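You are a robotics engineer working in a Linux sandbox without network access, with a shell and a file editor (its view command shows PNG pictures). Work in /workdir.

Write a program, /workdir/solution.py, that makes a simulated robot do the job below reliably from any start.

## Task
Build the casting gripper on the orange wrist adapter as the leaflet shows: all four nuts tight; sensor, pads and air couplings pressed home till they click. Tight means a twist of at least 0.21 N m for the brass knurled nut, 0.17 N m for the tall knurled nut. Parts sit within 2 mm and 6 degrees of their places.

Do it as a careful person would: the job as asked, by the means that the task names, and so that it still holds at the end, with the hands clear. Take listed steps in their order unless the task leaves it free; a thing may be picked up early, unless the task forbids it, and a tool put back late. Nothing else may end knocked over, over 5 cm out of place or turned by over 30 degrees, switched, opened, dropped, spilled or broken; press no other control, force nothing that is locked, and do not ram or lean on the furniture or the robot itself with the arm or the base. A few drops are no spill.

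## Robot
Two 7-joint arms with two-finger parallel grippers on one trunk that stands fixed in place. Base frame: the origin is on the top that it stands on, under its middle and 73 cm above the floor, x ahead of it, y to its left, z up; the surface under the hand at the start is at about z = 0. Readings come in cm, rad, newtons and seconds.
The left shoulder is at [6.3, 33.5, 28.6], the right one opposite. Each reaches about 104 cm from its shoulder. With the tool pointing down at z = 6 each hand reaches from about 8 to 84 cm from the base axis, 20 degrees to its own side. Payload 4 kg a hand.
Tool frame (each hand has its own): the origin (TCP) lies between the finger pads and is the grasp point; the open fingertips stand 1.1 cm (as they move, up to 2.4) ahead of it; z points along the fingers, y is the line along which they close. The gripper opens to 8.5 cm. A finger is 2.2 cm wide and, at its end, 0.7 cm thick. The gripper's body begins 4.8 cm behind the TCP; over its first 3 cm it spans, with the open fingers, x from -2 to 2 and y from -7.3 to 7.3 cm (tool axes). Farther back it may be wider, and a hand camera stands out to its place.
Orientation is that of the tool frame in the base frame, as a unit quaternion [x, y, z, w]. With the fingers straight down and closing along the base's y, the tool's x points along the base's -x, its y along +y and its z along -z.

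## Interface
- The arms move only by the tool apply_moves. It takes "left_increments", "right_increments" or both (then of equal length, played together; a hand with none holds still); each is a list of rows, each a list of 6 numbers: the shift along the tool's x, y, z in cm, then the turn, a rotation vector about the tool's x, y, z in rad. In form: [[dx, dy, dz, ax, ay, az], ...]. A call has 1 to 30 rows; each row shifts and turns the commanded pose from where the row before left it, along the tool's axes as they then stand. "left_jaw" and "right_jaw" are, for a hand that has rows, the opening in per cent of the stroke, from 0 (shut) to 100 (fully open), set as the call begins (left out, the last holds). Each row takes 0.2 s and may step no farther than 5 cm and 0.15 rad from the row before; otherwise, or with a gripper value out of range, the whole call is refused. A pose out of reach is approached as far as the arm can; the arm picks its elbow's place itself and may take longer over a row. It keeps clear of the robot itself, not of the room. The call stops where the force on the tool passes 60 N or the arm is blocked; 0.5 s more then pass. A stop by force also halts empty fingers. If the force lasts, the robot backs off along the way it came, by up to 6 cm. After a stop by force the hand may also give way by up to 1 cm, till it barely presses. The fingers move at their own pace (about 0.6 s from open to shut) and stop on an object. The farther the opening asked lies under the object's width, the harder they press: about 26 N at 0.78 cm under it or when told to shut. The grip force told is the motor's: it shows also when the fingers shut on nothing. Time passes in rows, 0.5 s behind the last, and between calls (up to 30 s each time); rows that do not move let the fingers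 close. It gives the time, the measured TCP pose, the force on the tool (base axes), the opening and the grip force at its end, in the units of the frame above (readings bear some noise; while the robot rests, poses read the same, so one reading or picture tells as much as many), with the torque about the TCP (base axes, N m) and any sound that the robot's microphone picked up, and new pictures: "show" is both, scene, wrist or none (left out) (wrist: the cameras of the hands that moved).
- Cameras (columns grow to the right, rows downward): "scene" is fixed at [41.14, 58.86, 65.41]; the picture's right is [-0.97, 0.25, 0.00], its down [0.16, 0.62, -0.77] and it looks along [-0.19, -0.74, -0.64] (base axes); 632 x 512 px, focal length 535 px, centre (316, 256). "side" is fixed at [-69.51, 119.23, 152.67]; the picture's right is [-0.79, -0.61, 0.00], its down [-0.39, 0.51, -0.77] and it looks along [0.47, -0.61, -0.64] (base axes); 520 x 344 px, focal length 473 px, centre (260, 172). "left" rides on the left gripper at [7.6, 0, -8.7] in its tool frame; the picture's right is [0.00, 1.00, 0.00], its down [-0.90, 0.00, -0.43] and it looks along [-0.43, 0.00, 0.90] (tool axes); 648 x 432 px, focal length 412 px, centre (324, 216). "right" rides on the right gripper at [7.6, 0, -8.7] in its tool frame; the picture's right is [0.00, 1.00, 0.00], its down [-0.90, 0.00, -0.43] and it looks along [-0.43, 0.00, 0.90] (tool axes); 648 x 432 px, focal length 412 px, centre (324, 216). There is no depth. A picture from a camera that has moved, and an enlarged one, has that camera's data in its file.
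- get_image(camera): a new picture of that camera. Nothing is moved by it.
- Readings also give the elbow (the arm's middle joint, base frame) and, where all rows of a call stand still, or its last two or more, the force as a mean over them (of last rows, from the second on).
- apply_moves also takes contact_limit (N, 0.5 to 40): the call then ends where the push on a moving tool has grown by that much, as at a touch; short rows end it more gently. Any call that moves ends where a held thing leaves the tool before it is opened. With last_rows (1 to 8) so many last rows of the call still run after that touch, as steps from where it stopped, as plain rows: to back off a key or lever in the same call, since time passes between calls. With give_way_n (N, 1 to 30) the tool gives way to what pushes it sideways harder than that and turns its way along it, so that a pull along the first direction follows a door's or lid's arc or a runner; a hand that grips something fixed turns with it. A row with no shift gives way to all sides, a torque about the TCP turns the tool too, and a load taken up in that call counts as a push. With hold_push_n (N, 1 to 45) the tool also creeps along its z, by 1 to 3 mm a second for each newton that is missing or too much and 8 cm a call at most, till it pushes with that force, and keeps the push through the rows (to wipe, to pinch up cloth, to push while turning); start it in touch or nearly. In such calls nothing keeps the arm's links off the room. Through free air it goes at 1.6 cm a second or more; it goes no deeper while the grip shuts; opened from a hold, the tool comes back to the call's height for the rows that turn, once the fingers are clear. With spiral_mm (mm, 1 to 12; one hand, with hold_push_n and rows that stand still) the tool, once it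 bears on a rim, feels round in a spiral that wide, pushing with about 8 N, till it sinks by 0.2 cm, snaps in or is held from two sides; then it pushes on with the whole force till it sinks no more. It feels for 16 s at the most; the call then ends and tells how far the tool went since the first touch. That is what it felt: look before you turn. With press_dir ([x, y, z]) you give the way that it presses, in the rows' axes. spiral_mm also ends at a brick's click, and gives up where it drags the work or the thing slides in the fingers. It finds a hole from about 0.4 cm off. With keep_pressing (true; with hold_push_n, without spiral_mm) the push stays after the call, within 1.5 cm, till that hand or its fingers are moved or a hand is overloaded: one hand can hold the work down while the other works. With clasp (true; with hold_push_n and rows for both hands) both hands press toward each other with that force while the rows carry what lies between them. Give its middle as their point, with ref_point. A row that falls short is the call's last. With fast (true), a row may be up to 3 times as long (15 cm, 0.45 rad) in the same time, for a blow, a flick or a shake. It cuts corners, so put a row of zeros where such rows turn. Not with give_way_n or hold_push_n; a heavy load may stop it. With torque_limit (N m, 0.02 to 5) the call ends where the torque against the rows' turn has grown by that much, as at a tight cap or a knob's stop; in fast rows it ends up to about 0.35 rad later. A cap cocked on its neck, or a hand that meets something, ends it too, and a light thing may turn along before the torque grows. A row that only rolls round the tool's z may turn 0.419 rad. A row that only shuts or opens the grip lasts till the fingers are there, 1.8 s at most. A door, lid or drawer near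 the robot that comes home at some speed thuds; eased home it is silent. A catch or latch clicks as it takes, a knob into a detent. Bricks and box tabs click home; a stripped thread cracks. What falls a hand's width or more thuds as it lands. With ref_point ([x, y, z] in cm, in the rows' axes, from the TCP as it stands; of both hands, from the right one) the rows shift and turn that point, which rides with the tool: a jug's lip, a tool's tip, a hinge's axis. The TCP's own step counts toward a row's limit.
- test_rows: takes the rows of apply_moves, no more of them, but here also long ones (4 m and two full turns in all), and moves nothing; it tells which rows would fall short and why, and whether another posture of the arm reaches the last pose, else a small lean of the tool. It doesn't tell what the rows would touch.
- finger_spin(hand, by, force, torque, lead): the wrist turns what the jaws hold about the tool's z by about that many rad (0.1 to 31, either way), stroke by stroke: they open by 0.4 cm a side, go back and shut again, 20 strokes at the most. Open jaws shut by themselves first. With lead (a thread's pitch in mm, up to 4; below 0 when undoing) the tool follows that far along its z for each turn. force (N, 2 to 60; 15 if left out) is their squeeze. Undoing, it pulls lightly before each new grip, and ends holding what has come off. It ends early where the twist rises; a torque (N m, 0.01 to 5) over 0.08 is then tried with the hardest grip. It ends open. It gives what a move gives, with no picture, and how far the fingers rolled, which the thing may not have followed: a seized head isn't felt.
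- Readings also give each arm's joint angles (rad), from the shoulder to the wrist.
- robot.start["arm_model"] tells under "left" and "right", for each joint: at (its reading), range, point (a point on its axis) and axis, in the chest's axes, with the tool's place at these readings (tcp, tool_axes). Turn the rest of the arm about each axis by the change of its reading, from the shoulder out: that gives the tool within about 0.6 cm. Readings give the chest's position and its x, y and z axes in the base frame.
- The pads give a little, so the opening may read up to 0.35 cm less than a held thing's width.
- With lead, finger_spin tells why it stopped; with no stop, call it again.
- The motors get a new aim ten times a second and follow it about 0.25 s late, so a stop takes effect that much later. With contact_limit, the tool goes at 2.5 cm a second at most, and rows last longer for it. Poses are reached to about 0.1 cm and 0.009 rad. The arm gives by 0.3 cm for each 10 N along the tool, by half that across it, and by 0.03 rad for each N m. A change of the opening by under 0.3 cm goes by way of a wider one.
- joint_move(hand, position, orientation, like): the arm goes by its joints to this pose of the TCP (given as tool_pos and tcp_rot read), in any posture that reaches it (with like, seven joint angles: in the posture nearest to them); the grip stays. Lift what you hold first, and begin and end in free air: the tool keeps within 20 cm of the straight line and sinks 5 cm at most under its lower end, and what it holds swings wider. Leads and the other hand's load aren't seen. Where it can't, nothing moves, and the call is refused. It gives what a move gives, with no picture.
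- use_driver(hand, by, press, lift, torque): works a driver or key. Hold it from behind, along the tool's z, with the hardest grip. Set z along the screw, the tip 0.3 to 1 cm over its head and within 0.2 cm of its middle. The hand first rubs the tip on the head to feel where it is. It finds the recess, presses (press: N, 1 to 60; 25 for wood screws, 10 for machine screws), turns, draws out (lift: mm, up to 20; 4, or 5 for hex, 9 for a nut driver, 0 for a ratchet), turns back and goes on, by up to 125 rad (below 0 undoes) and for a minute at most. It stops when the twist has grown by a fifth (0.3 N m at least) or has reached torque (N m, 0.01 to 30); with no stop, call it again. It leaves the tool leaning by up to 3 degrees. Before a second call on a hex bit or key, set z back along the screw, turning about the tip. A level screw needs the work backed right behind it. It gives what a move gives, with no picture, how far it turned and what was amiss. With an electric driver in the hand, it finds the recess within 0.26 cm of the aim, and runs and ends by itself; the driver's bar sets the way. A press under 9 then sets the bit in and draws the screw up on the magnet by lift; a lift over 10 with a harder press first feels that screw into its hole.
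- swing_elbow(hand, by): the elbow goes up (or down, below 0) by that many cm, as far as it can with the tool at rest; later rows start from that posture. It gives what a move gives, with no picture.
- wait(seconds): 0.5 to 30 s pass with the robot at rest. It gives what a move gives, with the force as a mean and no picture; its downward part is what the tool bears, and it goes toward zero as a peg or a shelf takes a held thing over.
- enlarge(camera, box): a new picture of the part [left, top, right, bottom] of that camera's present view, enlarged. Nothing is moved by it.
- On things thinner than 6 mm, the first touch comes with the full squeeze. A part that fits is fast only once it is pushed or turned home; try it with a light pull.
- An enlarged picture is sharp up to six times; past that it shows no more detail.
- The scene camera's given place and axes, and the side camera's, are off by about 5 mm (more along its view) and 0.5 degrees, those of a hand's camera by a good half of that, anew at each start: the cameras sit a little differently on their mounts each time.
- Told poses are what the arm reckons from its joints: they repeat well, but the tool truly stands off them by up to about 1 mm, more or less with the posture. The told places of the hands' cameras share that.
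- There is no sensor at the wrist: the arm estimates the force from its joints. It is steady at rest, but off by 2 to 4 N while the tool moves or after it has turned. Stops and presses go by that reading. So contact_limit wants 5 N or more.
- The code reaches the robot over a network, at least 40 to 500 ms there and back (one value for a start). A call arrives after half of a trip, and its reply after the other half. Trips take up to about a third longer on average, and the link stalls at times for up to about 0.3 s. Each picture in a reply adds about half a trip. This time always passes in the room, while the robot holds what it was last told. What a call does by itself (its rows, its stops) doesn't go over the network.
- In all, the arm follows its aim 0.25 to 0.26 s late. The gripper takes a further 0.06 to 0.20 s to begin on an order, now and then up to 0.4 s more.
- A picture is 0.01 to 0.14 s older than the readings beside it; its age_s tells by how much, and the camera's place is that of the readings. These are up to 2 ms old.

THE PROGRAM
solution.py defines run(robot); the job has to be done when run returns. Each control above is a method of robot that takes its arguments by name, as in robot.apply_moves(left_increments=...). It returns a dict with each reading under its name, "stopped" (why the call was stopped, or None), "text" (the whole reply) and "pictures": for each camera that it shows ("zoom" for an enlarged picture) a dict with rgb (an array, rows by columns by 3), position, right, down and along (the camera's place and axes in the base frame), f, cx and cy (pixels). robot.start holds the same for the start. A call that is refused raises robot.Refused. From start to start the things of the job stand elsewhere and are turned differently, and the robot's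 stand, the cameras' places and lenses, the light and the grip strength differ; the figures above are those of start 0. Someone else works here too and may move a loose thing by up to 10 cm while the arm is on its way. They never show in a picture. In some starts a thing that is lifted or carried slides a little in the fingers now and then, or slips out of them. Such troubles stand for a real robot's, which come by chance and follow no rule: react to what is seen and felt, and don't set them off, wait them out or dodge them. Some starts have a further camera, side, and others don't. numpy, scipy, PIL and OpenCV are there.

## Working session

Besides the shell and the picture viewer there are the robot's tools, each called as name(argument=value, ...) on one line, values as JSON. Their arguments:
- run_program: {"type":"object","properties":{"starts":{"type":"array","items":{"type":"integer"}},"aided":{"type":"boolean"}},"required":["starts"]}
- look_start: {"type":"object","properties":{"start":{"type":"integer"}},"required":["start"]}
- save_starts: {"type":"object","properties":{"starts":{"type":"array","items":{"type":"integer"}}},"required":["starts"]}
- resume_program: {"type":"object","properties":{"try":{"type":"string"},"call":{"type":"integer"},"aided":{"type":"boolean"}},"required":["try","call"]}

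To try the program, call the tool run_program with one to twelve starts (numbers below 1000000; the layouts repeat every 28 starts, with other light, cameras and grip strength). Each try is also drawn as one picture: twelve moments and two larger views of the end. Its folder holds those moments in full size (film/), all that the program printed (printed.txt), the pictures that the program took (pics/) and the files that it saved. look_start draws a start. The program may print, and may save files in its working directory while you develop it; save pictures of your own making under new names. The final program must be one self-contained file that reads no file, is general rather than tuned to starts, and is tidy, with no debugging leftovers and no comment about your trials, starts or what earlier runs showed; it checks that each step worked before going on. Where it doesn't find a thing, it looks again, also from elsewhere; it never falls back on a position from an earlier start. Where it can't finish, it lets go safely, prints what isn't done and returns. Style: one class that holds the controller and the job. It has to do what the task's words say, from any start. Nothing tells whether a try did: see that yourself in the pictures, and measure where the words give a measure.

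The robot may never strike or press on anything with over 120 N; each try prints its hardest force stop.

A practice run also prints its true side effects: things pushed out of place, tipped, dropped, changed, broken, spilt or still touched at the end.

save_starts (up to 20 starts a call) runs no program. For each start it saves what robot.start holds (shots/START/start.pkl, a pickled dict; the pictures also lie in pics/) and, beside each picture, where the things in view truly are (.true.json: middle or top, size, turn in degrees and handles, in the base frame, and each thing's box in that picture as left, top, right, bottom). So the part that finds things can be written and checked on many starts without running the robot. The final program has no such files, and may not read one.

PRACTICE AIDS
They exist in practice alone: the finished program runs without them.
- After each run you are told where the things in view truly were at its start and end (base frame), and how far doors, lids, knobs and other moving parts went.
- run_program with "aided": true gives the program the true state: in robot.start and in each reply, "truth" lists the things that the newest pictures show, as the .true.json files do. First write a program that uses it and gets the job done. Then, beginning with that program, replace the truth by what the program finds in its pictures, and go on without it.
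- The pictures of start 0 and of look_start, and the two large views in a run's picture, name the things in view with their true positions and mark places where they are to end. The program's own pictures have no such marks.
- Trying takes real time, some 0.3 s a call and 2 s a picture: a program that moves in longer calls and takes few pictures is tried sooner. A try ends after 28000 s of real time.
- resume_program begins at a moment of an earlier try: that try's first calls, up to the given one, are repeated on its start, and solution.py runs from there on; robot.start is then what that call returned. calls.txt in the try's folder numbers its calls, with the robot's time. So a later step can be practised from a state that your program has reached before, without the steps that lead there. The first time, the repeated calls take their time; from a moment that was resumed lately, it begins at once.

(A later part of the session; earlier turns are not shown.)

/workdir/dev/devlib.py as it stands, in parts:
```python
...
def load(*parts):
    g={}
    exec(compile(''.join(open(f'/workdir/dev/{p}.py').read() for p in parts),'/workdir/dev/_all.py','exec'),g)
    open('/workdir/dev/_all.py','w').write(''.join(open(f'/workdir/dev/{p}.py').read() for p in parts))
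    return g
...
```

```bash
cd /workdir; cat dev/e1.py | head -220; cat dev/fake.py dev/t_plan.py dev/devlib.py; cat dev/c1.py
```

```text
def port_guesses(view):
    hsv=cv2.cvtColor(view.rgb,cv2.COLOR_RGB2HSV).astype(int); H,S,V=hsv.transpose(2,0,1)
    out=[]
    for m in(((H<5)|(H>170))&(S>120)&(V>60),(H>100)&(H<125)&(S>80)&(V>50)):
        n,lab,st,c=cv2.connectedComponentsWithStats(m.astype(np.uint8)); out.append([on_level(view,c[i],BAR) for i in range(1,n) if st[i,4]>40])
    for r in out[0]:
        for b in out[1]:
            if abs(np.linalg.norm(b-r)-6.4)<0.6:
                R=axes_from(EZ,np.cross(b-r,EZ)); yield pose((r+b)/2+R[:,0]*5.63-[0,0,BAR],R)
NAMES={'ring':'centring ring','body':'gripper body','brass nut':'brass knurled nut','sensor':'part sensor','finger':'gripper finger','tall nut':'tall knurled nut','pad':'nylon finger pad','blue coupling':'blue air coupling','red coupling':'red air coupling'}
def truth_pose(kind,t):
    F=pose([t['centre'][0],t['centre'][1],t['foot_top_z'][0]],turn([0,0,np.radians(t['yaw']-90*(kind=='body'))]))
    return F@pose([-2.9*(kind=='finger'),0,0])
def run(robot):
    import os
    np.set_printoptions(precision=2,suppress=True,linewidth=150); print(os.getcwd())
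    x=X(robot); rad=np.radians; rng=np.random.default_rng(int(abs(robot.start['right_tool_pos'][1])*100))
    E={h:Record(mount=np.eye(4),offset=np.zeros(3)) for h in HANDS}
    def scr(h):
        w=x.last[h+'_grip_width']/2
        return [(make_shape(*[block((-1.2,1.2),sorted((s*(w-.05),s*(w+2))),(-5,fingertip(2*w)+.1),'k') for s in(1,-1)],spacing=3),shifted(x.tool(h),E[h].offset))]
    def look(h,name,t=None,z=1): return make_view(x.snap(h,name,t,z),h,E[h],scr(h))
    def say(tag,r,h):
        extra={k:v for k,v in r.items() if k not in x.keys}
        print('   ',tag,'t%.1f'%r['t'],'F',np.array(r[h+'_ft_force']),'T',np.array(r[h+'_torque']),'w',r[h+'_grip_width'],r['stopped'],extra)
    try:
        x.keys=set(robot.start)|{'truth','text','pictures','stopped'}
        x.home('left',pose([35,40,30],down(-1.8)))
        x.home('right',pose([38,-45,28],down(1.2)))
        A=np.array([34.,np.mean([t['centre'][1] for t in x.T['parts board']]),4]); V=[]
        park={'left':pose([35,40,30],down(-1.2)),'right':pose([35,-65,30],down(-1.2))}
        for h in('right','left'):
            for az,el,d in((1.57,65,26),(3.14,55,26),(-1.57,55,27),(-1.57,88,30)):
                if x.go(h,x.view(A,az,rad(el),d)): V.append(look(h,'cal'))
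            x.go(h,park[h])
        F=max((fit(ADAPTER,f,V[:4],[.6,.4,.3],(1,1,1e-3,1e-4,1e-4,.2)) for v in V[:4] for f in port_guesses(v)),key=lambda f:agreement(ADAPTER,f,V[:4],.2)[0])
        F=calibrate(ADAPTER,F,V,E,[.6,.5,.4,.3,.3,.2,.2,.15,.1,.1,.07,.07,.05,.05]); print('adapter',F[:3,3],turn_vector(F[:3,:3])*1000,[(E[h].mount[:3,3],E[h].offset) for h in HANDS])
        flip=turn([0,0,np.pi]); Z=BAR+JAW
        steps=[('ring',0,'left',pose([0,0,BAR-.6]),.66,.6),('body',0,'right',pose([0,0,BAR]),1.4,2.1),
          ('brass nut',0,'right',pose([0,-STUD,BAR+FLANGE]),.85,1.5),('brass nut',1,'right',pose([0,STUD,BAR+FLANGE]),.85,1.5),('sensor',0,'left',pose([0,0,BAR+2.4]),1.5,1.0),
          ('finger',0,'right',pose([0,1.71,Z],turn([0,0,np.pi/2])),1.6,2.2),('finger',1,'right',pose([0,-1.71,Z],turn([0,0,-np.pi/2])),1.6,2.2),
          ('tall nut',0,'right',pose([0,6.41,Z+.8]),2.75,1.4),('tall nut',1,'right',pose([0,-6.41,Z+.8]),2.75,1.4),
          ('pad',0,'left',pose([0,2.61,Z+3.5]),.5,.9),('pad',1,'left',pose([0,-2.61,Z+3.5]),.5,.9),
          ('blue coupling',0,'left',pose([*PORT,BAR-1]),1.9,1.0),('red coupling',0,'left',pose([*PORT*[1,-1],BAR-1]),1.9,1.0)]
        last=None
        for kind,i,h,seat,tip,depth in steps:
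            t=sorted(x.T[NAMES[kind]],key=lambda t:t['centre'][0])[i]; P=truth_pose(kind,t); S=SHAPES[kind]; seat=F@seat
            if last and last!=h: x.go(last,park[last],up=10)
            last=h
            width=4.4 if kind=='body' else 2.4 if kind=='finger' else 2*S.high[0]
            go=lambda T,**k:x.go(h,shifted(T,-E[h].offset),**k)
            def best(frame,yaws,at):
                T=[frame@pose(at,down(y)) for y in yaws]; q,room=postures(x.arm[h],T); k=np.argmax(np.minimum(room,.3)-.05*np.abs(q[:,6])); return T[k],inverse(frame)@T[k]
            at=[.9*(kind=='finger'),0,tip+fingertip(width)]
            yaws={'body':[np.pi/2,-np.pi/2],'finger':[0,np.pi]}.get(kind,np.arange(12)*np.pi/6)
            if kind=='finger':
                yaws=[max(yaws,key=lambda y:-np.abs(postures(x.arm[h],[P@pose(at,down(y)),seat@pose(at,down(y))])[0][:,6]).max())]
            T,G=best(P,yaws,at)
            print(kind,i,h,'t%.1f'%x.last['t'])
            if not go(shifted(T,[0,0,7]),jaw=width+1.6,up=8,dn=8): continue
            v=look(h,'pick '+kind,carry(P,S.middle),1 if kind=='body' else 2.5); P0=P
            P=fit(S,P,[v],[.3,.2,.15,.1,.07,.05],(.3,.3,.02,1e-3,1e-3,.05)); print('    seen-true',P[:3,3]-P0[:3,3],np.round(agreement(S,P,[v]),1))
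            T=P@G; x.lin(h,shifted(T,-E[h].offset)); x.jaw(h,0); G=inverse(P)@shifted(x.tool(h),E[h].offset); G[:3,3]-=G[:3,1]*(G[:3,1]@(G[:3,3]-at))
            if kind not in('body','finger'):
                T,_=best(seat,[0] if 'coupling' in kind else [np.pi/2,-np.pi/2],at); seat=seat@pose(axes=turn([0,0,turn_vector(seat[:3,:3].T@T[:3,:3]@G[:3,:3].T)[2]]))
            if kind=='body' and abs(postures(x.arm[h],[seat@G])[0][0,6])>1.8: seat=seat@pose(axes=flip)
            hover=shifted(seat@G,[0,0,depth+1.0]); go(hover,up=14,dn=7)
            v=look(h,'hover '+kind); v2=look(h,'held '+kind,x.tool(h)[:3,3]-[0,0,2.3],1.2 if kind=='body' else 2.5)
            P=shifted(x.tool(h),E[h].offset)@inverse(G); x.log[-1].update(P=P,E=E[h],F=F,kind=kind)
            P2=fit(S,P,[v2],[.2,.15,.1,.07,.05,.04,.04],(.1,.1,.05,.04,.04,.04)); print('    in hand seen-expected',P2[:3,3]-P[:3,3],turn_vector(P2[:3,:3]@P[:3,:3].T)*57.3,np.round(agreement(S,P2,[v2]),1))
            d=rng.choice([0,0,.1,.2]); off=d*heading(rng.uniform(0,7)); goal=shifted(seat@G,off-E[h].offset)
            x.lin(h,shifted(goal,[0,0,depth+.4])); 
            gap=lambda:np.round(x.tool(h)[:3,3]-goal[:3,3]+off,2)
            r=x.lin(h,shifted(goal,[0,0,-.3]),step=.3,contact_limit=6); print('    off',off,'after guarded',gap()); say('guard',r,h)
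            def press(n,rows=3,**k):
                r=x.last=robot.apply_moves(**{h+'_increments':[STILL]*rows},hold_push_n=n,**k); x.cmd[h]=x.tool(h); say(f'press {n} {k} {gap()}',r,h); return r
            if gap()[2]>depth-.25 or (kind in('body','finger') and gap()[2]>.25): r=press(12,spiral_mm=4); print('      ',r['text'][:r['text'].find('left_tool_pos')].replace('\n',' | ')[:400])
            if 'nut' in kind:
                for k in range(4):
                    r=x.last=robot.finger_spin(hand=h,by=31,force=15,torque=.3,lead=1.0); x.cmd[h]=x.tool(h); say(f'spin {gap()} j7 {x.q(h)[6]}',r,h); print('      ',r['text'][:r['text'].find('left_tool_pos')].replace('\n',' | ')[:400])
                    if r['stopped'] or gap()[2]<-.3 or 'twist' in r['text']: break
            elif kind in('sensor','pad') or 'coupling' in kind:
                for n in(8,14,22,32):
                    r=press(n,6)
                    if 'click' in r['text']: break
            x.jaw(h,width+1.0); x.lin(h,shifted(x.cmd[h],[0,0,5])); look(h,'after '+kind)
        x.go(last,park[last],up=10)
    finally: x.dump()
# kinematic stand-in for the robot, for dry runs of the motion code
import pickle,numpy as np
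from scipy.spatial.transform import Rotation
class Fake:
    class Refused(Exception): pass
    def __init__(s,g,start):
        s.g=g; s.start=pickle.load(open(f'/workdir/shots/{start}/start.pkl','rb')); s.arm={h:g['read_arm'](s.start,h) for h in g['HANDS']}
        s.q={h:np.array(s.start[h+'_joint angles']) for h in s.arm}; s.cmd={h:g['pose'](s.start[h+'_tool_pos'],Rotation.from_quat(s.start[h+'_tcp_rot']).as_matrix()) for h in s.arm}
        s.w={h:8.5 for h in s.arm}; s.t=0; s.log=[]; s.trace=[]
    def reply(s):
        r={'stopped':None,'text':'','t':s.t}
        for h in s.arm:
            T=s.g['forward'](s.arm[h],s.q[h][None])[0][0]
            r.update({h+'_tool_pos':T[:3,3].tolist(),h+'_tcp_rot':Rotation.from_matrix(T[:3,:3]).as_quat().tolist(),h+'_joint angles':s.q[h].tolist(),h+'_grip_width':s.w[h],h+'_ft_force':[0,0,0],h+'_torque':[0,0,0]})
        return r
    def apply_moves(s,**k):
        g=s.g
        for h in s.arm:
            rows=k.get(h+'_increments')
            if not rows: continue
            assert len(rows)<=30
            if h+'_jaw' in k: s.w[h]=k[h+'_jaw']*.085
            for r in rows:
                assert np.linalg.norm(r[:3])<=5 and (np.linalg.norm(r[3:])<=.15 or np.linalg.norm(r[3:5])<1e-6),r
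                s.cmd[h]=s.cmd[h]@g['pose'](r[:3],g['turn'](r[3:])); s.q[h]=np.clip(g['approach'](s.arm[h],s.q[h][None],s.cmd[h][None],3)[0][0],*s.arm[h].limit.T); s.trace.append((h,s.q[h]))
            s.t+=.2*len(rows)+.9; s.log.append((h,len(rows)))
        return s.reply()
    def joint_move(s,hand,position,orientation,like):
        s.t+=np.abs(s.q[hand]-like).max()/.35+1; s.q[hand]=np.array(like); s.cmd[hand]=s.g['pose'](position,Rotation.from_quat(orientation).as_matrix()); s.log.append((hand,'J')); return s.reply()
    def get_image(s,camera,box=None):
        C=s.g['forward'](s.arm[camera],s.q[camera][None])[0][0]@s.g['CAMERA']; r=s.reply()
        p=dict(rgb=np.zeros((43,64,3),np.uint8),position=C[:3,3],right=C[:3,0],down=C[:3,1],along=C[:3,2],f=412,cx=324,cy=216); r['pictures']={camera:p,'zoom':p}; s.log.append((camera,'P')); return r
    enlarge=get_image
import os; os.environ['OMP_NUM_THREADS']=os.environ['OPENBLAS_NUM_THREADS']='1'
import sys; sys.path.insert(0,'/workdir/dev')
from devlib import *
from data import *
from fake import Fake
from multiprocessing import Pool
g=load('p0_head','p1_shapes','p2_parts','p3_vision','p4_space','p5_find','p5b_identify','p5c_grasp','p6_motion','p7_survey','p8_plan'); globals().update(g)
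FU=pickle.load(open('/workdir/dev/furn.pkl','rb')); ID=pickle.load(open('/workdir/dev/id.pkl','rb'))
def job(L):
    d=pickle.load(open(DIRS[L]+'/log.pkl','rb')); R=Fake(g,L); J=CastingGripperJob(R)
    for h in HANDS: J.set_posture(h)
    J.adapter=thing(ADAPTER,d['adapter']); J.fitted=[J.adapter]; c=pose(d['adapter'][:3,3])
    J.room+=[thing(WALLS,c),thing(NEIGHBOUR,c),thing(LEAFLET,FU[L][2],'leaflet')]; J.boards=[thing(BOARD,f,'board') for f in FU[L][:2]]
    rs=[r for r in ID if r['L']==L]
    for r,n in zip(rs,rs[1:]+[None]):
        if n and n['second']: continue
        t=r['truth']; S=SHAPES[r['kind']]
        if t['tilt']<6: Rm=turn(np.radians(t['yaw'])*EZ) if r['kind']!='finger' else r['P'][0]['frame'][:3,:3]
        else: Rm=r['P'][0]['frame'][:3,:3]
        p=thing(S,pose(t['centre']-Rm@S.middle,Rm) if t['tilt']<6 and r['kind']!='finger' else r['P'][0]['frame'],r['kind']); p.score=9; p.views=[]; J.loose.append(p)
    t=[e['tag'] for e in d['log'] if e['tag']!='survey' and e['tag']['name']=='gripper body'][0]
    p=thing(SHAPES['body'],pose([*t['centre'][:2],t['centre'][2]-3.2],turn(np.radians(t['yaw']-90)*EZ)),'body'); p.score=99; p.views=[]; J.loose.append(p)
    return J
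def one(L):
    J=job(L); out=[]; T=time.time()
    def say(s,p,t0): out.append('%s%s:%s c%.0f g%.2f L%.0f%s%s'%(s.kind,'(%s)'%p.part.kind*(p.part.kind!=s.kind),p.hand[0],p.cost,p.gap,np.degrees(angle((p.part.frame@p.grip.tool)[:3,2],-EZ)),'' if p.place is None else ' T%.0f->T%.0f L%.0f'%(np.degrees(tilt_of(p.part)),np.degrees(angle(p.place[:3,2],EZ)),np.degrees(angle((p.place@p.grip.tool)[:3,2],-EZ))),' %.0fs'%(time.time()-t0)*(time.time()-t0>4)))
    for p in list(J.loose):
        for k in range(4):
            t0=time.time(); m=J.early_plan(p)
            if not m: break
            out.append('E'); say(J.step_for(p),m,t0); m.part.frame=m.place
    for s in J.steps:
        for k in range(4):
            t0=time.time()
            try: p=J.plan_for(s)
            except RuntimeError as e:
                p=[p for p in J.loose if p.kind==s.kind][0]; out.append('FAIL %s %s T%.0f'%(s.kind,middle_of(p).round(1),np.degrees(tilt_of(p)))); part=p; break
            part=p.part
            if p.place is not None or p.cost>22 or p.gap<.2 and s.kind!='finger': say(s,p,t0)
            if p.place is None: break
            p.part.frame=p.place
        J.loose=[t for t in J.loose if t is not part]; part.frame=J.seat(s); s.part=part; J.fitted.append(part)
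    return '%d (%.0fs) '%(L,time.time()-T)+' | '.join(out)
if __name__=='__main__':
    for r in Pool(2).imap(one,[int(a) for a in sys.argv[1:]] or range(28)): print(r,flush=True)
import pickle,sys,json,glob,time
import numpy as np, cv2
np.set_printoptions(precision=3,suppress=True,linewidth=160)
def load(*parts):
    g={}
    exec(compile(''.join(open(f'/workdir/dev/{p}.py').read() for p in parts),'/workdir/dev/_all.py','exec'),g)
    open('/workdir/dev/_all.py','w').write(''.join(open(f'/workdir/dev/{p}.py').read() for p in parts))
    return g
from sheet import sheet
def overlay(g,view,items,scale=1,img=None):
    im=cv2.resize(view.rgb,None,fx=scale,fy=scale,interpolation=cv2.INTER_CUBIC) if img is None else img
    im=np.ascontiguousarray(im)
    for shape,frame in items:
        d=g['drawn_edges'](view,shape,frame)
        for p in d.pixels: cv2.circle(im,tuple(((p+.5)*scale-.5).round().astype(int).tolist()),0 if scale<2 else 1,(0,255,0),-1)
    return im
def dimfit(g,build,dims,groups,reaches,free=None,slack=0.1):
    """groups: list of [frame, views, pose slack]; fits dims and poses"""
    from scipy.spatial import cKDTree
    names=[k for k in dims if free is None or k in free]; d0=dict(dims)
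    for reach in reaches:
        S=build(**dims); Sp=[build(**{**dims,k:dims[k]+1e-4}) for k in names]
        n=len(names); N=np.zeros((n+6*len(groups),)*2); b=np.zeros(len(N))
        N[:n,:n]=np.eye(n)/slack**2; b[:n]=[(d0[k]-dims[k])/slack**2 for k in names]
        for gi,(F,views,sl) in enumerate(groups):
            o=n+6*gi; N[o:o+6,o:o+6]+=np.diag(1/np.square(sl))
            for v in views:
                t=g['edge_terms'](v,S,F,reach)
                if not t: continue
                J=np.zeros((len(t.miss),len(N))); eye=g['local'](F,v.camera[:3,3])
                for i,s in enumerate(Sp):
                    P=g['carry'](F,np.vstack([s.points,g['outline_edges'](s,eye)[0]]))
                    dd,ix=cKDTree(P).query(t.points); J[:,i]=np.where(dd<1e-3,np.sum((P[ix]-t.points)*t.across,axis=1)/1e-4,0)
                J[:,o:o+6]=np.hstack([t.across,np.cross(t.points-F[:3,3],t.across)])
                N+=J.T@(J*t.weight[:,None]); b+=J.T@(t.miss*t.weight)
        x=np.linalg.solve(N,b)
        for i,k in enumerate(names): dims[k]+=x[i]
        for gi,gr in enumerate(groups): gr[0]=g['moved'](gr[0],x[n+6*gi:n+6*gi+6],gr[0][:3,3])
    return dims


def run(robot):
    import pickle, traceback
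    J = CastingGripperJob(robot)
    LOG, tag, plain, known = [], ['survey'], J.look, []
    def look(hand, target=None, span=None):
        v = plain(hand, target, span)
        LOG.append(dict(rgb=v.rgb, told=v.told, f=v.f, centre=v.centre, hand=hand, tcp=J.told(hand), width=J.width(hand),
                        truth=J.readings.get('truth'), tag=tag[0], t=J.readings['t'], joints=J.joints(hand)))
        for t in J.readings.get('truth') or []:
            if not any(k['name'] == t['name'] and np.linalg.norm(np.subtract(k['centre'], t['centre'])) < 0.5 for k in known):
                known.append(t)
        return v
    J.look = look
    try:
        J.survey()
        J.room.append(thing(make_shape(block((0, 70), (-110, 70), (0, 7), 'x'), spacing=9), pose()))
        parts = [t for t in known if any(w in t['name'] for w in ('centring', 'gripper', 'sensor', 'coupling', 'knurled nut', 'pad'))]
        side = 1 if LOG[-1]['hand'] == 'left' else -1
        for t in sorted(parts, key=lambda t: -side * t['centre'][1]):
            c = np.array(t['centre']); tag[0] = t
            span = 15 if 'body' in t['name'] else 5 if t['name'] == 'gripper finger' else 3.8
            dist = 36 if 'body' in t['name'] else 22
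            last = None
            for k in range(1 + (t['tilt'] > 5)):
                az = [a for a in np.arange(12) * np.pi / 6 if last is None or angle(heading(a), last) > 1.1]
                v = J.go_and_look(HANDS, [(viewpoint(c, a, e, dist + d), 6 * abs(e - 1.05) + d / 2) for a in az for e in (1.05, 1.3, 1.55) for d in (0, 6, 14)], c, span)
                if v is None:
                    print('no view', t['name'], c); break
                last = (c - v.camera[:3, 3]) * [1, 1, 0]
    except Exception:
        print(traceback.format_exc()[-600:])
    pickle.dump(dict(log=LOG, adapter=J.adapter and J.adapter.frame, errors={h: vars(J.errors[h]) for h in HANDS}, start=robot.start), open('log.pkl', 'wb'))
    print(len(LOG), J.readings['t'])
```

View /workdir/start0/pics/000_scene.png

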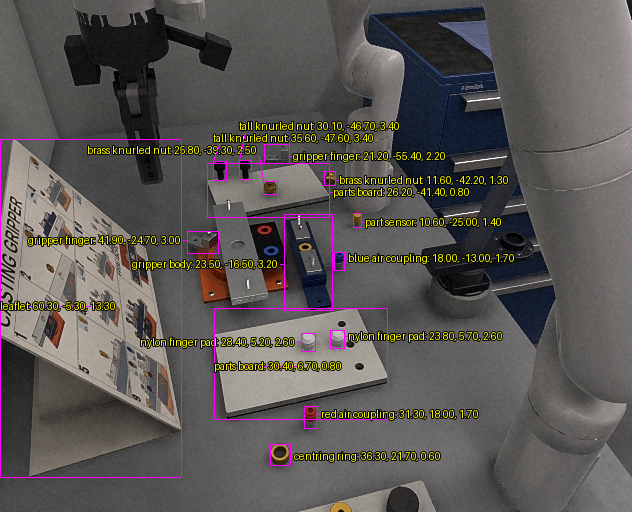

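```bash
cd /workdir; ls runs; for d in runs/008_*; do echo $d; ls $d; done | head -30; grep -h -A1 -E "spin|press|guard" runs/008_*/printed.txt | cut -c1-330 | head -70
```

```text
003_start0
004_start0
005_start0
006_start0
006_start1
006_start10
006_start11
006_start2
006_start3
006_start4
006_start5
006_start6
006_start7
006_start8
006_start9
007_start0
008_start12
008_start40
008_start68
008_start96
009_start114
009_start143
009_start56
009_start85
010_start60
010_start61
010_start62
010_start63
010_start64
010_start65
010_start66
010_start67
010_start68
010_start69
010_start70
010_start71
011_start72
011_start73
011_start74
011_start75
011_start76
011_start77
011_start78
011_start79
011_start80
011_start81
011_start82
011_start83
runs/008_start12
calls.txt
film
film.png
log.pkl
pics
printed.txt
solution.py
runs/008_start40
calls.txt
film
film.png
log.pkl
pics
printed.txt
solution.py
runs/008_start68
calls.txt
film
film.png
log.pkl
pics
printed.txt
solution.py
runs/008_start96
calls.txt
film
film.png
log.pkl
pics
    off [ 0.06 -0.08  0.  ] after guarded [ 0.09 -0.17  0.7 ]
    guard t59.1 F [-0.3 -0.1  0.1] T [ 0.1  -0.09 -0.05] w 2.49 stopped in row 5 (left hand): the force on the tool changed by as much as was asked; the commanded pose now lies on the row's line, as far along as the tool got {"left joints allow a turn about the tool's z of": [2.967, -3.665], 'stopped in row 5 (left hand)': "the 
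    press 12 {'spiral_mm': 4} [-0.17 -0.4   0.37] t76.3 F [ 3.2  1.6 10.5] T [ 0.32 -0.13 -0.19] w 2.49 None {'left_mean force': [0.93, 0.77, 8.26], 'right_mean force': [-6.55, 0.34, 2.18], "left joints allow a turn about the tool's z of": [2.967, -3.665], 'the left tool went since the first touch': [-0.22, -0.21, -0.3]}
       t: 76.3 | 
--
    off [-0.  0.  0.] after guarded [ 0.01 -0.02 -0.27]
    guard t101.2 F [-0.4  1.5  0.6] T [-0.17  0.   -0.1 ] w 0.0 None {"right joints allow a turn about the tool's z of": [4.538, -3.142]}
brass nut 0 right t103.4
--
    off [-0.  0.  0.] after guarded [0.06 0.05 1.6 ]
    guard t120.5 F [-1.5  1.1  0.7] T [-0.16 -0.09 -0.03] w 2.6 stopped in row 4 (right hand): the force on the tool changed by as much as was asked; the commanded pose now lies on the row's line, as far along as the tool got {"right joints allow a turn about the tool's z of": [3.142, -5.76], 'stopped in row 4 (right hand)': "th
    press 12 {'spiral_mm': 4} [-0.06  0.22  0.82] t126.0 F [-0.7  0.5  1. ] T [-0.05 -0.15  0.05] w 2.6 stopped in row 3 (right hand): it sank and bears again, or is held from two sides; the commanded pose is now the measured one {'left_mean force': [0.5, -0.01, 2.9], 'right_mean force': [-1.7, 0.15, 6.22], "right joints allow a
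       t: 126.0 | 
    spin [-0.06  0.22  0.41] j7 -3.061 t188.6 F [ 9.3 -1.1 -7.6] T [0.45 0.25 0.18] w 4.0 None {'left_mean force': [-0.8, -1.59, 1.22], 'right_mean force': [8.63, -1.29, -8.35], 'fingers rolled': 15.359, 'strokes': 6}
       t: 188.6 | 
    spin [-0.14  0.24  0.12] j7 -3.061 t260.4 F [ 8.9 -1.  -8.1] T [0.33 0.24 0.27] w 4.0 None {'left_mean force': [-1.3, 0.01, 0.9], 'right_mean force': [8.97, -1.06, -8.81], 'fingers rolled': 15.708, 'strokes': 6}
       t: 260.4 | 
    spin [-0.08  0.21 -0.15] j7 -0.892 t308.8 F [ 0.2  0.1 -1.1] T [-0.02 -0.04 -0.02] w 4.0 the twist at the wrist rose to the torque asked for {'left_mean force': [1.73, 1.18, 0.64], 'right_mean force': [-0.02, 0.31, -1.16], 'fingers rolled': 6.336, 'strokes': 5}
       t: 308.8 | 
--
    off [-0.  0.  0.] after guarded [-0.11  0.06  1.59]
    guard t324.4 F [-1.5  1.7 -1. ] T [-0.11 -0.3  -0.06] w 2.79 stopped in row 4 (right hand): the force on the tool changed by as much as was asked; the commanded pose now lies on the row's line, as far along as the tool got {"right joints allow a turn about the tool's z of": [5.411, -3.316], 'stopped in row 4 (right hand)': "
    press 12 {'spiral_mm': 4} [0.08 0.21 0.77] t329.8 F [ 0.3  1.2 -2. ] T [-0.06 -0.01  0.03] w 2.79 stopped in row 3 (right hand): it sank and bears again, or is held from two sides; the commanded pose is now the measured one {'left_mean force': [-0.59, 1.31, 1.53], 'right_mean force': [-1.61, 0.82, 5.17], "right joints allow 
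       t: 329.8 | 
    spin [0.01 0.16 0.38] j7 -3.053 t394.8 F [ 6.4  0.8 -7. ] T [-0.03  0.08  0.14] w 4.2 None {'left_mean force': [0.29, 0.68, 1.0], 'right_mean force': [6.28, 0.23, -7.54], 'fingers rolled': 17.628, 'strokes': 6}
       t: 394.8 | 
    spin [0.07 0.05 0.07] j7 -3.054 t466.9 F [ 5.2  0.7 -6.9] T [ 0.08 -0.06  0.21] w 4.2 None {'left_mean force': [-1.14, -1.35, 0.53], 'right_mean force': [4.97, 0.65, -7.41], 'fingers rolled': 15.708, 'strokes': 6}
       t: 466.9 | 
    spin [ 0.02  0.19 -0.18] j7 -1.258 t505.9 F [-1.   1.6 -1.1] T [-0.17 -0.21 -0.06] w 4.2 the twist at the wrist rose to the torque asked for {'left_mean force': [-0.36, -0.08, 0.59], 'right_mean force': [-1.15, 1.5, -0.7], 'fingers rolled': 4.503, 'strokes': 4}
       t: 505.9 | 
--
    off [-0.08  0.05  0.  ] after guarded [-0.12  0.06 -0.32]
    guard t525.4 F [-1.8  1.6  1. ] T [-0.26 -0.25  0.18] w 1.47 None {"left joints allow a turn about the tool's z of": [2.967, -3.491]}
    press 8 {} [-0.14  0.01 -1.62] t527.2 F [-1.5  2.   6. ] T [0.12 0.   0.12] w 1.47 None {'left_mean force': [-1.03, 1.25, 1.73], 'right_mean force': [-0.03, 1.46, -0.98], "left joints allow a turn about the tool's z of": [2.967, -3.665]}
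    press 14 {} [-0.11  0.02 -2.78] t528.9 F [-1.6  5.6 12.1] T [-0.07  0.01  0.05] w 1.47 None {'left_mean force': [-1.07, 3.8, 7.5], 'right_mean force': [-0.12, 1.95, -1.3], "left joints allow a turn about the tool's z of": [2.967, -3.665]}
    press 22 {} [-0.1   0.03 -2.8 ] t530.7 F [-2.5 10.  21.3] T [0.03 0.3  0.03] w 1.47 None {'left_mean force': [-2.51, 9.41, 20.07], 'right_mean force': [-0.26, 2.3, -1.38], "left joints allow a turn about the tool's z of": [2.967, -3.665]}
    press 32 {} [-0.1   0.04 -2.81] t532.4 F [-5.  15.4 32.6] T [0.03 0.35 0.  ] w 1.47 None {'left_mean force': [-4.48, 14.42, 30.48], 'right_mean force': [-0.55, 2.16, -1.33], "left joints allow a turn about the tool's z of": [2.967, -3.665]}
  off left None [0.   0.1  2.21] [ 0.   -0.01  0.  ] [ 0.97  1.13 -0.53  0.68  0.48  1.42  0.27]
--
    off [ 0. -0.  0.] after guarded [ 0.02 -0.08 -0.32]
    guard t555.4 F [ 1.3 -0.5  1.8] T [-0.01  0.29  0.07] w 2.4 None {"right joints allow a turn about the tool's z of": [2.793, -6.283]}
finger 1 right t557.8
--
    off [-0. -0.  0.] after guarded [ 0.05 -0.01 -0.38]
    guard t572.6 F [-1.1  0.4  0.5] T [-0.07 -0.27  0.05] w 0.0 None {"right joints allow a turn about the tool's z of": [4.538, -3.142], 'stops so far': '1, the hardest at 60 N'}
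tall nut 0 right t574.7
--
    off [ 0.08 -0.18  0.  ] after guarded [ 0.08 -0.17 -0.34]
    guard t595.3 F [ 1.4 -1.7 -0.4] T [0.2  0.15 0.  ] w 2.31 None {"right joints allow a turn about the tool's z of": [4.014, -3.316], 'stops so far': '1, the hardest at 60 N'}
    spin [ 0.16 -0.1  -0.67] j7 -0.227 t616.9 F [ 0.  -0.2  2. ] T [-0.08  0.06  0.05] w 0.0 the grip shut on nothing {'left_mean force': [-0.71, 1.47, 0.18], 'right_mean force': [0.0, -0.24, 2.05], 'stops so far': '1, the hardest at 60 N', 'fingers rolled': 3.665, 'strokes': 2}
       t: 616.9 | 
--
    off [0. 0. 0.] after guarded [-0.   -0.04 -0.28]
    guard t632.7 F [-1.5  2.3  0.3] T [-0.4  -0.21 -0.05] w 2.31 None {"right joints allow a turn about the tool's z of": [1.396, -6.109], 'stops so far': '1, the hardest at 60 N'}
    spin [ 0.08 -0.04 -0.66] j7 -0.489 t650.7 F [-1.6  0.5  3.3] T [-0.03  0.   -0.14] w 0.0 the grip shut on nothing {'left_mean force': [-1.58, 1.59, 0.2], 'right_mean force': [-1.93, 0.7, 3.2], 'stops so far': '1, the hardest at 60 N', 'fingers rolled': 1.047, 'strokes': 1}
       t: 650.7 | 
--
    off [ 0. -0.  0.] after guarded [ 0.08 -0.07 -0.36]
    guard t675.0 F [-1.6  0.6  0.2] T [-0.04 -0.33  0.13] w 0.0 None {"left joints allow a turn about the tool's z of": [2.967, -3.665], 'stops so far': '1, the hardest at 60 N'}
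    press 8 {} [ 0.15 -0.1  -2.44] t676.8 F [-0.3  0.5 -0.7] T [-0.07 -0.14  0.08] w 0.0 None {'left_mean force': [-1.17, 0.75, -0.58], 'right_mean force': [-0.83, 2.34, 1.54], "left joints allow a turn about the tool's z of": [2.967, -3.665], 'stops so far': '1, the hardest at 60 N'}
    press 14 {} [ 0.31 -0.15 -3.22] t678.5 F [-1.6  3.2 14.2] T [ 0.13 -0.16 -0.04] w 0.0 None {'left_mean force': [-1.7, 3.02, 9.08], 'right_mean force': [-1.36, 1.96, 1.66], "left joints allow a turn about the tool's z of": [2.967, -3.665], 'stops so far': '1, the hardest at 60 N'}
    press 22 {} [ 0.44 -0.2  -3.23] t680.3 F [-0.4  7.6 20.7] T [-0.09  0.07 -0.07] w 0.0 None {'left_mean force': [-0.73, 6.12, 19.76], 'right_mean force': [-1.65, 1.61, 1.61], "left joints allow a turn about the tool's z of": [2.967, -3.665], 'stops so far': '1, the hardest at 60 N'}
    press 32 {} [ 0.55 -0.23 -3.24] t682.0 F [-2.8 10.6 31.5] T [-0.11 -0.14 -0.07] w 0.0 None {'left_mean force': [-2.27, 9.94, 30.12], 'right_mean force': [-1.38, 1.55, 1.45], "left joints allow a turn about the tool's z of": [2.967, -3.665], 'stops so far': '1, the hardest at 60 N'}
  off left None [-0.14  0.38  2.47] [-0.01 -0.02  0.01] [ 0.91  1.04 -0.62  0.78  0.55  1.43  0.22]
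--
    off [-0.  0.  0.] after guarded [-0.02 -0.03 -0.29]
    guard t693.6 F [ 0.3 -0.9 -0.1] T [0.1  0.   0.09] w 2.16 None {"left joints allow a turn about the tool's z of": [2.618, -3.491], 'stops so far': '1, the hardest at 60 N'}
    press 8 {} [-0.04 -0.04 -1.99] t695.4 F [ 0.2 -1.8 -0.1] T [ 0.29 -0.11  0.18] w 2.16 None {'left_mean force': [0.19, -1.36, 0.46], 'right_mean force': [-1.46, 1.9, 1.23], "left joints allow a turn about the tool's z of": [2.793, -3.491], 'stops so far': '1, the hardest at 60 N'}
    press 14 {} [-0.06 -0.02 -5.12] t697.1 F [-0.4  0.   0. ] T [-0.05 -0.08  0.12] w 2.16 None {'left_mean force': [-0.27, -1.14, 0.14], 'right_mean force': [-1.42, 1.97, 1.3], "left joints allow a turn about the tool's z of": [2.793, -3.491], 'stops so far': '1, the hardest at 60 N'}
    press 22 {} [-0.01 -0.18 -7.49] t698.9 F [-1.6 -0.5 11.3] T [ 0.25 -0.17  0.14] w 2.16 None {'left_mean force': [-0.82, -1.46, 5.54], 'right_mean force': [-0.87, 1.71, 1.69], "left joints allow a turn about the tool's z of": [2.793, -3.491], 'stops so far': '1, the hardest at 60 N'}
```

```bash
cd /workdir; python3 -c "
import pickle
s=pickle.load(open('shots/0/start.pkl','rb'))
for k,v in s.items():
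    if k not in('pictures','arm_model','text'): print(k,v)
"; d=$(ls -d runs/008_* | head -1); head -20 $d/calls.txt | cut -c1-200; df -h /workdir | tail -1
```

```text
stopped None
t 0.0
left_tool_pos [45.71, 5.02, 37.68]
left_tcp_rot [-0.001, 1.0, 0.0, 0.0]
left_ft_force [0.0, 0.0, 0.0]
left_torque [0.0, 0.0, 0.0]
left_grip_width 8.52
left_grip_force 0.1
left_joint angles [0.527, 0.428, -0.147, 1.094, 0.061, 1.623, 2.482]
left_elbow [21.3, 24.69, 66.91]
right_tool_pos [47.3, -39.31, 31.03]
right_tcp_rot [-0.001, 1.0, 0.0, 0.002]
right_ft_force [0.0, 0.0, 0.0]
right_torque [0.0, 0.0, 0.0]
right_grip_width 8.52
right_grip_force 0.0
right_joint angles [0.66, 0.433, 1.22, 1.564, -0.41, 1.431, -2.553]
right_elbow [21.0, -22.6, 66.5]
chest position [0.01, -0.01, 28.58]
chest axes [[1.0, 0.0004, 0.0], [-0.0004, 1.0, 0.0], [0.0, 0.0, 1.0]]
1 3.8 s joint_move
2 16.3 s joint_move
3 21.3 s apply_moves
4 21.4 s get_image
5 24.6 s apply_moves
6 24.6 s get_image
7 27.6 s apply_moves
8 27.7 s get_image
9 29.6 s apply_moves
10 29.6 s get_image
11 34.4 s apply_moves
12 40.2 s apply_moves
13 40.3 s get_image
14 45.1 s apply_moves
15 49.9 s apply_moves
16 50.0 s enlarge
17 51.1 s apply_moves
18 52.3 s apply_moves
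19 55.9 s apply_moves
20 55.9 s get_image
/dev/vda        252G  3.2G   78G   4% /
```

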